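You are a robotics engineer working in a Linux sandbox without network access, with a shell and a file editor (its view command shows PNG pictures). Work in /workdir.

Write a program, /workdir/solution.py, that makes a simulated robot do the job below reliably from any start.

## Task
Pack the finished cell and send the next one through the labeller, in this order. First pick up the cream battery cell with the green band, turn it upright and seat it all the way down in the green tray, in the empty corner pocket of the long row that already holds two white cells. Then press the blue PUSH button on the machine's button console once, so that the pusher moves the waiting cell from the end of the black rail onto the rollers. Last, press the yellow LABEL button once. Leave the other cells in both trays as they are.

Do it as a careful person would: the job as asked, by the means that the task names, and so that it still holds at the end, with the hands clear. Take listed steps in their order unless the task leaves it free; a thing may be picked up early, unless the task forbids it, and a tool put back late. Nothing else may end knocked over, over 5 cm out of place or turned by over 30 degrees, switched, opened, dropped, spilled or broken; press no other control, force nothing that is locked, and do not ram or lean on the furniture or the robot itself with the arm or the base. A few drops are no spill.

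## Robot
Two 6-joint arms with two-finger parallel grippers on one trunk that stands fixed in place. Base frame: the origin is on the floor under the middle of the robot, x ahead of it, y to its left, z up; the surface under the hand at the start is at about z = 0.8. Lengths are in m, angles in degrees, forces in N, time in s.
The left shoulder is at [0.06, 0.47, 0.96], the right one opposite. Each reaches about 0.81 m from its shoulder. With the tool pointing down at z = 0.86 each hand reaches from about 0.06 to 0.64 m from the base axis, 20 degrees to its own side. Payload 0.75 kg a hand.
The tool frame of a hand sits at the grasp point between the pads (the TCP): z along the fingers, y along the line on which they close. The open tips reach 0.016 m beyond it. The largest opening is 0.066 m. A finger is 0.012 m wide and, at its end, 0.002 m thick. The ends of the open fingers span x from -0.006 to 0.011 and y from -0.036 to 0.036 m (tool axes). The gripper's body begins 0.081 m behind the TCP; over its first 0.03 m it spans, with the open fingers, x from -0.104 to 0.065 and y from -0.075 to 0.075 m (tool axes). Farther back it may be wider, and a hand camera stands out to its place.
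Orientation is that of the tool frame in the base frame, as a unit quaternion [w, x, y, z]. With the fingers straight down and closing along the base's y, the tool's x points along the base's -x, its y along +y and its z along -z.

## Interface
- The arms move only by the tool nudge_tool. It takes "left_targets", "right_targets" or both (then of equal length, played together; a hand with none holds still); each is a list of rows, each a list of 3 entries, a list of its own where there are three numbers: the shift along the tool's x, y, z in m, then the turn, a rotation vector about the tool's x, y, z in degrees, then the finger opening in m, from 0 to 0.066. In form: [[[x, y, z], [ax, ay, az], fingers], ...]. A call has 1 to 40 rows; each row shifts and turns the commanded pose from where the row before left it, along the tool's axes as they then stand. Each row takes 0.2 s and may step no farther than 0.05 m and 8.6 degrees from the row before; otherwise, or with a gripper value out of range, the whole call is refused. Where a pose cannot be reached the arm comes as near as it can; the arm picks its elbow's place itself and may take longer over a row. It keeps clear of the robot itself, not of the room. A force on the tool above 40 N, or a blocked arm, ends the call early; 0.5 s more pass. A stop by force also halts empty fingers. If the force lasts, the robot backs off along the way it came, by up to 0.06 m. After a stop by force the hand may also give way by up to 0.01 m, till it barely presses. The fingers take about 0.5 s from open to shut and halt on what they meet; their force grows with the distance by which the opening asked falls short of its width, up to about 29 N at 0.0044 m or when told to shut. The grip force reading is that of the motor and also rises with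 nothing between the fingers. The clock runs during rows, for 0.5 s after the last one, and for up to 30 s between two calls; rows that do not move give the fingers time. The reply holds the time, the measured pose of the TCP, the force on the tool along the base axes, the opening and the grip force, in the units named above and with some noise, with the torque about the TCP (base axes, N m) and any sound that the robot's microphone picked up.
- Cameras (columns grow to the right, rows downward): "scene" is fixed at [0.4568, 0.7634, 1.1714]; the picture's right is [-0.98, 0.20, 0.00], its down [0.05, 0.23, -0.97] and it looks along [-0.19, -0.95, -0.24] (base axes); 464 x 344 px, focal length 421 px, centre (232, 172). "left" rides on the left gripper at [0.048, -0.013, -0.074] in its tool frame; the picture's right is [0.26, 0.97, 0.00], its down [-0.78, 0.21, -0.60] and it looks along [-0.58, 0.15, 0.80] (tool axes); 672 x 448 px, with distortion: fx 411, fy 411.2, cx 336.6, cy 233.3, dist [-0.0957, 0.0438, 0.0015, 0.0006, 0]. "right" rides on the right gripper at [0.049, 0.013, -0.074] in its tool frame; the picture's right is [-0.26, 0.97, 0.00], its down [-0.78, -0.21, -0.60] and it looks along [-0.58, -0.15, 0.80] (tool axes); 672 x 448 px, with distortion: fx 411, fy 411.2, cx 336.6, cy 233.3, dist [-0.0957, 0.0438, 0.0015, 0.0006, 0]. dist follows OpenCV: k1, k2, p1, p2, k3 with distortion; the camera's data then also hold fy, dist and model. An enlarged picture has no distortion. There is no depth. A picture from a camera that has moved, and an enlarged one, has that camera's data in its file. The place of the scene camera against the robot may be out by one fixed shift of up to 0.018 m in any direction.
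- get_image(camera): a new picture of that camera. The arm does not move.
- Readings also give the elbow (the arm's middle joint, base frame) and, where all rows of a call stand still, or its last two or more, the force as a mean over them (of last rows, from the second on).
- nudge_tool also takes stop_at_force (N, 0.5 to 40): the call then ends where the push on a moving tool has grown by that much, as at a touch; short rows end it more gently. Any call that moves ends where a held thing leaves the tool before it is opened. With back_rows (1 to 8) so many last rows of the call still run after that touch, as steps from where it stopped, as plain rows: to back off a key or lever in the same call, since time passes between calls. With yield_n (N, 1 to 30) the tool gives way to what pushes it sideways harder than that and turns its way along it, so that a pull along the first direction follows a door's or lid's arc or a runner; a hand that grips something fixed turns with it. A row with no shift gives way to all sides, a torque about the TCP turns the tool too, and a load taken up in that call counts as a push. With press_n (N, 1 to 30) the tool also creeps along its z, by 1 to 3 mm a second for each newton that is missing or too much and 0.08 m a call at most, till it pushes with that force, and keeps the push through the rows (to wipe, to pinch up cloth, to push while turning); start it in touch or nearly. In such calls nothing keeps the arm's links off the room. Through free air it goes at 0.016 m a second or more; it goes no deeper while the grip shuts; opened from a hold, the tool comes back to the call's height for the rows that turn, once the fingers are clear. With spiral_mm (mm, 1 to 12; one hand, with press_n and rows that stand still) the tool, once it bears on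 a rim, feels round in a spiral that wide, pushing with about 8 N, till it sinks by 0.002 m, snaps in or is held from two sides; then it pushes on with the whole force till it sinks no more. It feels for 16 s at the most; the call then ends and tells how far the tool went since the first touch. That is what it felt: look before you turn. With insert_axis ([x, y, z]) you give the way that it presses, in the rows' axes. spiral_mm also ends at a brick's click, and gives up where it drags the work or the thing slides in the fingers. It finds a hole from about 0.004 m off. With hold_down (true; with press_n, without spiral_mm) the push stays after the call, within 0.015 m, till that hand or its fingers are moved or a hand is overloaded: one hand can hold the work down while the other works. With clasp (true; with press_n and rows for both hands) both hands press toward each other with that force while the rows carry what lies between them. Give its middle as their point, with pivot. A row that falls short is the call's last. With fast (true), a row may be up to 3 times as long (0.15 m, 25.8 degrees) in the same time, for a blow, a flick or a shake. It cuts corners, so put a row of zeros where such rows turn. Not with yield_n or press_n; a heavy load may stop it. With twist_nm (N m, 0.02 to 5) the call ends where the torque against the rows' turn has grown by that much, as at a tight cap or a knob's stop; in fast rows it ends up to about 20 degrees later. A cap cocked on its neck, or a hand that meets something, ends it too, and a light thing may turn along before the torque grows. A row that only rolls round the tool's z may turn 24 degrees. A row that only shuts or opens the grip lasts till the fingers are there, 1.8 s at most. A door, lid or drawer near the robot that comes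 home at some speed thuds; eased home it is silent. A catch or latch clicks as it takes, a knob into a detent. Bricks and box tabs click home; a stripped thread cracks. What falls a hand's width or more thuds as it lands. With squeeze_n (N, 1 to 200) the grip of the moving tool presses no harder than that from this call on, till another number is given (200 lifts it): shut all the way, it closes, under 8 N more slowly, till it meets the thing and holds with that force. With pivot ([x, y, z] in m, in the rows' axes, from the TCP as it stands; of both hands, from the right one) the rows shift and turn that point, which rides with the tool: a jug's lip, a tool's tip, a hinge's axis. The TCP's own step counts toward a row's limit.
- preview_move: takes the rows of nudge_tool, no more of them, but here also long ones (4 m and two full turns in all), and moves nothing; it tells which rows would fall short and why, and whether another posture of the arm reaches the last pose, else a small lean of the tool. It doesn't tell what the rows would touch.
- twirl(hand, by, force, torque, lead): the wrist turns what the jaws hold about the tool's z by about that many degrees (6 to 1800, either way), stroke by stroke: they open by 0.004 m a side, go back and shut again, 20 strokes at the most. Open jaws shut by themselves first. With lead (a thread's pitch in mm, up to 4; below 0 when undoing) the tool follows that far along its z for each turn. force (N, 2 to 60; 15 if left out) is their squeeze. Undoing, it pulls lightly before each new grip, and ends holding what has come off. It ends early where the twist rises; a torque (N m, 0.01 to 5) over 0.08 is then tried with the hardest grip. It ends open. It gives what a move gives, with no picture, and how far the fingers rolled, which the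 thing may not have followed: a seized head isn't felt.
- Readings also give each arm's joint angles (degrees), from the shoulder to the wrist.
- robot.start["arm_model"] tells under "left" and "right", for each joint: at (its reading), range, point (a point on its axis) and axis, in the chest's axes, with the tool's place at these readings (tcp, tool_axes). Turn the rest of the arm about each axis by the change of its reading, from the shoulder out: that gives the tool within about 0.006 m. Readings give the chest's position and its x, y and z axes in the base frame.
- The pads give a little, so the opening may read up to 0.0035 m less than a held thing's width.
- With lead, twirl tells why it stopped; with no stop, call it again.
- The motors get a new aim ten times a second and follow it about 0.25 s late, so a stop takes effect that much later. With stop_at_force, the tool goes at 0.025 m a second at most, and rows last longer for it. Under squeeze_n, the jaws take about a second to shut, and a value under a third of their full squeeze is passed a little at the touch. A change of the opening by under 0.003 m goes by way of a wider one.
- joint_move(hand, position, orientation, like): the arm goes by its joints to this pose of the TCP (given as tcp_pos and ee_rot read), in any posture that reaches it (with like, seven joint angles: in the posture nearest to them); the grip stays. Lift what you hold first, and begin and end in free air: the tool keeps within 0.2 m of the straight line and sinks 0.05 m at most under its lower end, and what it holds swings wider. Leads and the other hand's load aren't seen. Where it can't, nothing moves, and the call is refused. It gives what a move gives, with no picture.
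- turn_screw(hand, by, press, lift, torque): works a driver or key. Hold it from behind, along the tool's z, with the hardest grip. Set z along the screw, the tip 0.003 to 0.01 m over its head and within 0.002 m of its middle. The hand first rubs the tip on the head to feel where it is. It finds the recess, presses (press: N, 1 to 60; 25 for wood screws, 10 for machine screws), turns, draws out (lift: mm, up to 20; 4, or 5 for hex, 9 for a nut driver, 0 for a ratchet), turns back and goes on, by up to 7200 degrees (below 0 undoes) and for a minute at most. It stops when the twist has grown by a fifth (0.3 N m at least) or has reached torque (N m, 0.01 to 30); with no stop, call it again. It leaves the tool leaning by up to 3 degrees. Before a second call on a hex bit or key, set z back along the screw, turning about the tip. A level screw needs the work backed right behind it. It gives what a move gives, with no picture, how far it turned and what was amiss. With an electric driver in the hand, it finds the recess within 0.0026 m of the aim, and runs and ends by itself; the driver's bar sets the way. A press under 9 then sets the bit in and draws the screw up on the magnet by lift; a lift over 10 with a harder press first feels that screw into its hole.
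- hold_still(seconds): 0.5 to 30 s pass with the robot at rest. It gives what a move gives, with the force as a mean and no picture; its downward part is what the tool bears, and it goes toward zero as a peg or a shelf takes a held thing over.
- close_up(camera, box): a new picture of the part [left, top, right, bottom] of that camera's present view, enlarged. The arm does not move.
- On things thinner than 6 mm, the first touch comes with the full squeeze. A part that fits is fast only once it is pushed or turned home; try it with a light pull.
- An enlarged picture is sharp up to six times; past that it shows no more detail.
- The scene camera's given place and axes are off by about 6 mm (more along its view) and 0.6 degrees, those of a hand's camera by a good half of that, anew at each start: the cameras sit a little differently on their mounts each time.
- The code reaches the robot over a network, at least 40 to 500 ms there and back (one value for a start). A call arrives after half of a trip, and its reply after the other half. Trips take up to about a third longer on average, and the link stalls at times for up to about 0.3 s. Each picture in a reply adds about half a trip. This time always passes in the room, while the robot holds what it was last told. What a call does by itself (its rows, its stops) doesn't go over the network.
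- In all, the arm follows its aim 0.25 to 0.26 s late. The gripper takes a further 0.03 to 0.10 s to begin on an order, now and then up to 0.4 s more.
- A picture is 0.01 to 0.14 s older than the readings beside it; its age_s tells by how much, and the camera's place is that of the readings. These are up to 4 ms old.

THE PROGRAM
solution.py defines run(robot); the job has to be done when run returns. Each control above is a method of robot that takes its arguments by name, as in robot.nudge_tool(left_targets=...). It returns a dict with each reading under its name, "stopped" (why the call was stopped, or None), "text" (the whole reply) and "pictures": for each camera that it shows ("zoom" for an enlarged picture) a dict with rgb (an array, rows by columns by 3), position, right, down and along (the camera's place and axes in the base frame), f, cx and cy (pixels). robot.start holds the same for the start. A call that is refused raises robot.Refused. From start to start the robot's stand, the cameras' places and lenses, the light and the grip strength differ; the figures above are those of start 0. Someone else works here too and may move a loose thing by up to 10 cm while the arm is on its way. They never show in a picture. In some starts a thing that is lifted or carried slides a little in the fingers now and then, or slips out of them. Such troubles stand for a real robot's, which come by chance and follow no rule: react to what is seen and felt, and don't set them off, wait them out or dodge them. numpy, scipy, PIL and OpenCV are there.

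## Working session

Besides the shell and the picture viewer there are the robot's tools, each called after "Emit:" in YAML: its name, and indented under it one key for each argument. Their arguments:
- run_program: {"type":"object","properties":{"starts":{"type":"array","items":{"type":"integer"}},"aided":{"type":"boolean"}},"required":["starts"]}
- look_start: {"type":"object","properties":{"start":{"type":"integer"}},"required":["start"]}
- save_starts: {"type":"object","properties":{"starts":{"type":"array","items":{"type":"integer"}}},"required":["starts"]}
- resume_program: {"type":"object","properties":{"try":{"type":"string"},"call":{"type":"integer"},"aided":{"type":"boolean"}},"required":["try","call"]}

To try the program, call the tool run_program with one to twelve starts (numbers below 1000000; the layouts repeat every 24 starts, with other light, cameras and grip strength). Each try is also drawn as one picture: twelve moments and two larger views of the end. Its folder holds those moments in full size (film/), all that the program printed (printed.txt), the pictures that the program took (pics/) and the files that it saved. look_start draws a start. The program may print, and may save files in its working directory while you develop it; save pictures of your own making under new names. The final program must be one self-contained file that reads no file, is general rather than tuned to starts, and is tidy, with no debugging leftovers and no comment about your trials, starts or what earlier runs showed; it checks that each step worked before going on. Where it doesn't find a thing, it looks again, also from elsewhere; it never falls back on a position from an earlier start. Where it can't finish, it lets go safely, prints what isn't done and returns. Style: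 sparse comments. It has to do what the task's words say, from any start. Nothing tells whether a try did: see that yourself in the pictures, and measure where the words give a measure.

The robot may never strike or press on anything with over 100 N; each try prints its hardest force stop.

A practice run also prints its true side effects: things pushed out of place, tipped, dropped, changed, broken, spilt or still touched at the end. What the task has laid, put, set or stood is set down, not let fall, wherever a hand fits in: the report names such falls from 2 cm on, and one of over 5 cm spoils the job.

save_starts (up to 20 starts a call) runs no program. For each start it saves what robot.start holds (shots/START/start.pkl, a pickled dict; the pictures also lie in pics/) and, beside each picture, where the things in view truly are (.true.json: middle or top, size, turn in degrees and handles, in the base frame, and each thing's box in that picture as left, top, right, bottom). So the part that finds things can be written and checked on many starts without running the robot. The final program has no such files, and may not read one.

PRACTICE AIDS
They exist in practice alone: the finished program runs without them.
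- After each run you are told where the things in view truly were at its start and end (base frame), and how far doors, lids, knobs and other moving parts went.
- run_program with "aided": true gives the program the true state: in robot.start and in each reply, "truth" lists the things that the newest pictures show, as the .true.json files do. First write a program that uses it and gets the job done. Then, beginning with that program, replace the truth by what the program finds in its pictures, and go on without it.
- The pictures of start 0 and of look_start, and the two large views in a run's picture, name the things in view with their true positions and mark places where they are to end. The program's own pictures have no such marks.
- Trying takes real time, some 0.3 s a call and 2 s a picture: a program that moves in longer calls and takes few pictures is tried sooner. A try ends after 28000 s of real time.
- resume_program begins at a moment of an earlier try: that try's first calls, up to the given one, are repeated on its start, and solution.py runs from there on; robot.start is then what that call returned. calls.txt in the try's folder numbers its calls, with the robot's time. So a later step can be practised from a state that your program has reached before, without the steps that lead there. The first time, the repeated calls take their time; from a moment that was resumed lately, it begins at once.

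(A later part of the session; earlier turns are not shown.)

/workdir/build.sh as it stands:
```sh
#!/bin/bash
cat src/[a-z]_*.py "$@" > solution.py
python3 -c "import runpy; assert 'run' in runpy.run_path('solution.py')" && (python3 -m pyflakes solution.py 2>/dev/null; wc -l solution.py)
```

Emit:
run_program:
  starts: [10,12,16,21]
  aided: true

```text
start 10: the program ran to its end; ended at 255 s after 92 calls; force stops 0; side effects: none; picture: runs/043_start10/film.png
truly, at the start (base frame, m): labelled cell middle [0.38, 0.095, 0.811], turned 0.0 degrees; green finished tray pocket two top [0.371, -0.033, 0.803], turned -180.0 degrees; blue push button middle [0.517, -0.069, 0.857], slid to -0.0 (shut 0.0, open 0.003); yellow label button middle [0.517, -0.109, 0.857], slid to -0.0 (shut 0.0, open 0.003); stock cell middle [0.371, -0.147, 0.838], turned -90.0 degrees; stock cell middle [0.371, -0.109, 0.838], turned -90.0 degrees; stock cell middle [0.409, -0.147, 0.838], turned -90.0 degrees; red emergency stop middle [0.517, -0.242, 0.877], slid to 0.0 (shut 0.0, open 0.006); green finished tray middle [0.39, -0.09, 0.813], turned -180.0 degrees; black reset button middle [0.517, -0.189, 0.857], slid to -0.0 (shut 0.0, open 0.003); green cycle button middle [0.517, -0.149, 0.857], slid to -0.0 (shut 0.0, open 0.003); new cell middle [0.519, 0.091, 0.838], turned -99.0 degrees; new cell middle [0.519, 0.129, 0.838], turned 94.0 degrees; new cell middle [0.519, 0.053, 0.838], turned -61.0 degrees; new cell middle [0.519, 0.167, 0.838], turned -110.0 degrees; white feed button middle [0.517, -0.029, 0.857], slid to -0.0 (shut 0.0, open 0.003)
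truly, at the end (base frame, m): labelled cell middle [0.372, -0.034, 0.838], turned 8.0 degrees; green finished tray pocket two top [0.371, -0.034, 0.803], turned -180.0 degrees; blue push button middle [0.517, -0.069, 0.857], slid to -0.0 (shut 0.0, open 0.003); yellow label button middle [0.517, -0.109, 0.857], slid to -0.0 (shut 0.0, open 0.003); stock cell middle [0.371, -0.148, 0.838], turned -90.0 degrees; stock cell middle [0.409, -0.148, 0.838], turned -90.0 degrees; stock cell middle [0.371, -0.11, 0.838], turned -90.0 degrees; red emergency stop middle [0.517, -0.242, 0.877], slid to 0.0 (shut 0.0, open 0.006); black reset button middle [0.517, -0.189, 0.857], slid to -0.0 (shut 0.0, open 0.003); green finished tray middle [0.39, -0.091, 0.813], turned -180.0 degrees; new cell middle [0.519, 0.167, 0.838], turned -110.0 degrees
truly, parts that move: blue push button slides from 0 (shut) to 3 (open) mm: -0 at the start, -0 to -0 on the way, -0 at the end; yellow label button slides from 0 (shut) to 3 (open) mm: -0 at the start, -0 to -0 on the way, -0 at the end; red emergency stop slides from 0 (shut) to 6 (open) mm: 0 at the start, 0 to 0 on the way, 0 at the end; black reset button slides from 0 (shut) to 3 (open) mm: -0 at the start, -0 to -0 on the way, -0 at the end; green cycle button slides from 0 (shut) to 3 (open) mm: -0 at the start, -0 to -0 on the way, -0 at the end; white feed button slides from 0 (shut) to 3 (open) mm: -0 at the start, -0 to -0 on the way, -0 at the end; red main switch turns from 0 (shut) to 90 (open) degrees: 90 at the start, 90 to 90 on the way, 90 at the end; red tester probe slides from 0 (shut) to 13 (open) mm: 0 at the start, 0 to 0 on the way, 0 at the end
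DROP at share 0.53 [376.7 -28.3 885. ] width 0.0
cpu 30 heard [] {'pick': 3, 'feel_in': 1, 'lay_down': 1, 'recover': 1, 'back_away': 0, 'EXC': 1}

start 12: the program ran to its end; ended at 282 s after 114 calls; force stops 0; side effects: none; picture: runs/043_start12/film.png
truly, at the start (base frame, m): labelled cell middle [0.38, 0.095, 0.811], turned 0.0 degrees; green finished tray pocket two top [0.371, -0.033, 0.803], turned -180.0 degrees; blue push button middle [0.517, -0.069, 0.857], slid to -0.0 (shut 0.0, open 0.003); yellow label button middle [0.517, -0.109, 0.857], slid to -0.0 (shut 0.0, open 0.003); stock cell middle [0.371, -0.147, 0.838], turned -90.0 degrees; stock cell middle [0.409, -0.147, 0.838], turned -90.0 degrees; red emergency stop middle [0.517, -0.242, 0.877], slid to 0.0 (shut 0.0, open 0.006); stock cell middle [0.371, -0.109, 0.838], turned -90.0 degrees; black reset button middle [0.517, -0.189, 0.857], slid to -0.0 (shut 0.0, open 0.003); green cycle button middle [0.517, -0.149, 0.857], slid to -0.0 (shut 0.0, open 0.003); green finished tray middle [0.39, -0.09, 0.813], turned -180.0 degrees; red main switch middle [0.571, -0.242, 0.862], turned to 90.0 degrees (shut 0.0, open 90.0); white feed button middle [0.517, -0.029, 0.857], slid to -0.0 (shut 0.0, open 0.003); new cell middle [0.519, 0.053, 0.838], turned -61.0 degrees; new cell middle [0.519, 0.091, 0.838], turned -99.0 degrees; new cell middle [0.519, 0.129, 0.838], turned 94.0 degrees
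truly, at the end (base frame, m): labelled cell middle [0.372, -0.033, 0.838], turned 171.0 degrees; green finished tray pocket two top [0.371, -0.034, 0.803], turned -180.0 degrees; blue push button middle [0.517, -0.069, 0.857], slid to -0.0 (shut 0.0, open 0.003); yellow label button middle [0.517, -0.109, 0.857], slid to -0.0 (shut 0.0, open 0.003); stock cell middle [0.371, -0.148, 0.838], turned -90.0 degrees; stock cell middle [0.409, -0.148, 0.838], turned -90.0 degrees; stock cell middle [0.371, -0.11, 0.838], turned -90.0 degrees; red emergency stop middle [0.517, -0.242, 0.877], slid to 0.0 (shut 0.0, open 0.006); black reset button middle [0.517, -0.189, 0.857], slid to -0.0 (shut 0.0, open 0.003); green finished tray middle [0.39, -0.091, 0.813], turned -180.0 degrees; green cycle button middle [0.517, -0.149, 0.857], slid to -0.0 (shut 0.0, open 0.003)
truly, parts that move: blue push button slides from 0 (shut) to 3 (open) mm: -0 at the start, -0 to -0 on the way, -0 at the end; yellow label button slides from 0 (shut) to 3 (open) mm: -0 at the start, -0 to -0 on the way, -0 at the end; red emergency stop slides from 0 (shut) to 6 (open) mm: 0 at the start, 0 to 0 on the way, 0 at the end; black reset button slides from 0 (shut) to 3 (open) mm: -0 at the start, -0 to -0 on the way, -0 at the end; green cycle button slides from 0 (shut) to 3 (open) mm: -0 at the start, -0 to -0 on the way, -0 at the end; red main switch turns from 0 (shut) to 90 (open) degrees: 90 at the start, 90 to 90 on the way, 90 at the end; white feed button slides from 0 (shut) to 3 (open) mm: -0 at the start, -0 to -0 on the way, -0 at the end; tester contact pin slides from 0 (shut) to 4 (open) mm: -0 at the start, -0 to -0 on the way, -0 at the end
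DROP at share 0.49 [374.6 -19.1 882.2] width 0.0
cpu 32 heard [] {'pick': 3, 'feel_in': 2, 'lay_down': 1, 'recover': 1, 'back_away': 0, 'EXC': 1}

start 16: the program ran to its end; ended at 283 s after 100 calls; force stops 0; side effects: none; picture: runs/043_start16/film.png
truly, at the start (base frame, m): labelled cell middle [0.38, 0.095, 0.811], turned 0.0 degrees; green finished tray pocket two top [0.371, -0.033, 0.803], turned 180.0 degrees; blue push button middle [0.517, -0.069, 0.857], slid to -0.0 (shut 0.0, open 0.003); yellow label button middle [0.517, -0.109, 0.857], slid to -0.0 (shut 0.0, open 0.003); stock cell middle [0.371, -0.109, 0.838], turned -90.0 degrees; stock cell middle [0.371, -0.147, 0.838], turned -90.0 degrees; stock cell middle [0.409, -0.147, 0.838], turned -90.0 degrees; green finished tray middle [0.39, -0.09, 0.813], turned 180.0 degrees; green cycle button middle [0.517, -0.149, 0.857], slid to -0.0 (shut 0.0, open 0.003); white feed button middle [0.517, -0.029, 0.857], slid to -0.0 (shut 0.0, open 0.003); new cell middle [0.519, 0.053, 0.838], turned -61.0 degrees; new cell middle [0.519, 0.091, 0.838], turned -99.0 degrees; black reset button middle [0.517, -0.189, 0.857], slid to -0.0 (shut 0.0, open 0.003); red emergency stop middle [0.517, -0.242, 0.877], slid to 0.0 (shut 0.0, open 0.006); new cell middle [0.519, 0.129, 0.838], turned 94.0 degrees; new cell middle [0.519, 0.167, 0.838], turned -111.0 degrees
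truly, at the end (base frame, m): labelled cell middle [0.371, -0.034, 0.838], turned 134.0 degrees; green finished tray pocket two top [0.371, -0.033, 0.803], turned 180.0 degrees; blue push button middle [0.517, -0.069, 0.857], slid to -0.0 (shut 0.0, open 0.003); yellow label button middle [0.517, -0.109, 0.857], slid to -0.0 (shut 0.0, open 0.003); stock cell middle [0.371, -0.147, 0.838], turned -90.0 degrees; stock cell middle [0.409, -0.147, 0.838], turned -90.0 degrees; stock cell middle [0.371, -0.109, 0.838], turned -90.0 degrees; red emergency stop middle [0.517, -0.242, 0.877], slid to 0.0 (shut 0.0, open 0.006); black reset button middle [0.517, -0.189, 0.857], slid to -0.0 (shut 0.0, open 0.003); green finished tray middle [0.39, -0.09, 0.813], turned 180.0 degrees; green cycle button middle [0.517, -0.149, 0.857], slid to -0.0 (shut 0.0, open 0.003); red main switch middle [0.571, -0.242, 0.862], turned to 90.0 degrees (shut 0.0, open 90.0)
truly, parts that move: blue push button slides from 0 (shut) to 3 (open) mm: -0 at the start, -0 to -0 on the way, -0 at the end; yellow label button slides from 0 (shut) to 3 (open) mm: -0 at the start, -0 to -0 on the way, -0 at the end; green cycle button slides from 0 (shut) to 3 (open) mm: -0 at the start, -0 to -0 on the way, -0 at the end; white feed button slides from 0 (shut) to 3 (open) mm: -0 at the start, -0 to -0 on the way, -0 at the end; black reset button slides from 0 (shut) to 3 (open) mm: -0 at the start, -0 to -0 on the way, -0 at the end; red emergency stop slides from 0 (shut) to 6 (open) mm: 0 at the start, 0 to 0 on the way, 0 at the end; red main switch turns from 0 (shut) to 90 (open) degrees: 90 at the start, 90 to 90 on the way, 90 at the end
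DROP at share 0.69 [371.9 -43.1 893.4] width 0.0
cpu 34 heard [] {'pick': 3, 'feel_in': 1, 'lay_down': 1, 'recover': 1, 'back_away': 0, 'EXC': 1}

start 21: the program ran to its end; ended at 238 s after 76 calls; force stops 0; side effects: none; picture: runs/043_start21/film.png
truly, at the start (base frame, m): labelled cell middle [0.38, 0.145, 0.811], turned 0.0 degrees; green finished tray pocket two top [0.371, 0.017, 0.803], turned -180.0 degrees; blue push button middle [0.517, -0.019, 0.857], slid to -0.0 (shut 0.0, open 0.003); yellow label button middle [0.517, -0.059, 0.857], slid to -0.0 (shut 0.0, open 0.003); stock cell middle [0.371, -0.097, 0.838], turned -90.0 degrees; stock cell middle [0.371, -0.059, 0.838], turned -90.0 degrees; stock cell middle [0.409, -0.097, 0.838], turned -90.0 degrees; green finished tray middle [0.39, -0.04, 0.813], turned -180.0 degrees; new cell middle [0.519, 0.179, 0.838], turned 94.0 degrees; new cell middle [0.519, 0.141, 0.838], turned -99.0 degrees; new cell middle [0.519, 0.217, 0.838], turned -110.0 degrees; new cell middle [0.519, 0.103, 0.838], turned -61.0 degrees; red emergency stop middle [0.517, -0.192, 0.877], slid to 0.0 (shut 0.0, open 0.006); black reset button middle [0.517, -0.139, 0.857], slid to -0.0 (shut 0.0, open 0.003); green cycle button middle [0.517, -0.099, 0.857], slid to -0.0 (shut 0.0, open 0.003); white feed button middle [0.517, 0.021, 0.857], slid to -0.0 (shut 0.0, open 0.003)
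truly, at the end (base frame, m): labelled cell middle [0.372, 0.017, 0.838], turned 105.0 degrees; green finished tray pocket two top [0.37, 0.016, 0.803], turned -180.0 degrees; blue push button middle [0.517, -0.019, 0.857], slid to -0.0 (shut 0.0, open 0.003); yellow label button middle [0.517, -0.059, 0.857], slid to -0.0 (shut 0.0, open 0.003); stock cell middle [0.371, -0.098, 0.838], turned -90.0 degrees; red emergency stop middle [0.517, -0.192, 0.877], slid to 0.0 (shut 0.0, open 0.006); stock cell middle [0.409, -0.098, 0.838], turned -90.0 degrees; stock cell middle [0.371, -0.06, 0.838], turned -90.0 degrees; cleaning brush middle [0.52, -0.42, 0.817], turned -96.0 degrees; new cell middle [0.519, 0.217, 0.838], turned -110.0 degrees; black reset button middle [0.517, -0.139, 0.857], slid to -0.0 (shut 0.0, open 0.003)
truly, parts that move: blue push button slides from 0 (shut) to 3 (open) mm: -0 at the start, -0 to -0 on the way, -0 at the end; yellow label button slides from 0 (shut) to 3 (open) mm: -0 at the start, -0 to -0 on the way, -0 at the end; red emergency stop slides from 0 (shut) to 6 (open) mm: 0 at the start, 0 to 0 on the way, 0 at the end; black reset button slides from 0 (shut) to 3 (open) mm: -0 at the start, -0 to -0 on the way, -0 at the end; green cycle button slides from 0 (shut) to 3 (open) mm: -0 at the start, -0 to -0 on the way, -0 at the end; white feed button slides from 0 (shut) to 3 (open) mm: -0 at the start, -0 to -0 on the way, -0 at the end; red main switch turns from 0 (shut) to 90 (open) degrees: 90 at the start, 90 to 90 on the way, 90 at the end
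DROP at share 0.29 [375.8  94.6 853.9] width 0.0
cpu 29 heard [] {'pick': 2, 'feel_in': 1, 'lay_down': 0, 'recover': 1, 'back_away': 0, 'EXC': 1}
```

```bash
cd /workdir && ./build.sh && grep -nE "open\(|pickle|truth|print\(|import " solution.py; awk 'length>130' solution.py | wc -l
```

```text
1393 solution.py
2:import contextlib
3:import functools
4:import itertools
6:import cv2
7:import numpy as np
8:from scipy import ndimage
9:from scipy.optimize import least_squares
10:from scipy.spatial.transform import Rotation
1389:        print(f"Not done: {'; '.join(steps)} ({trouble}).")
1393:        print(f"Not done: take the hands clear ({trouble}).")
1
```

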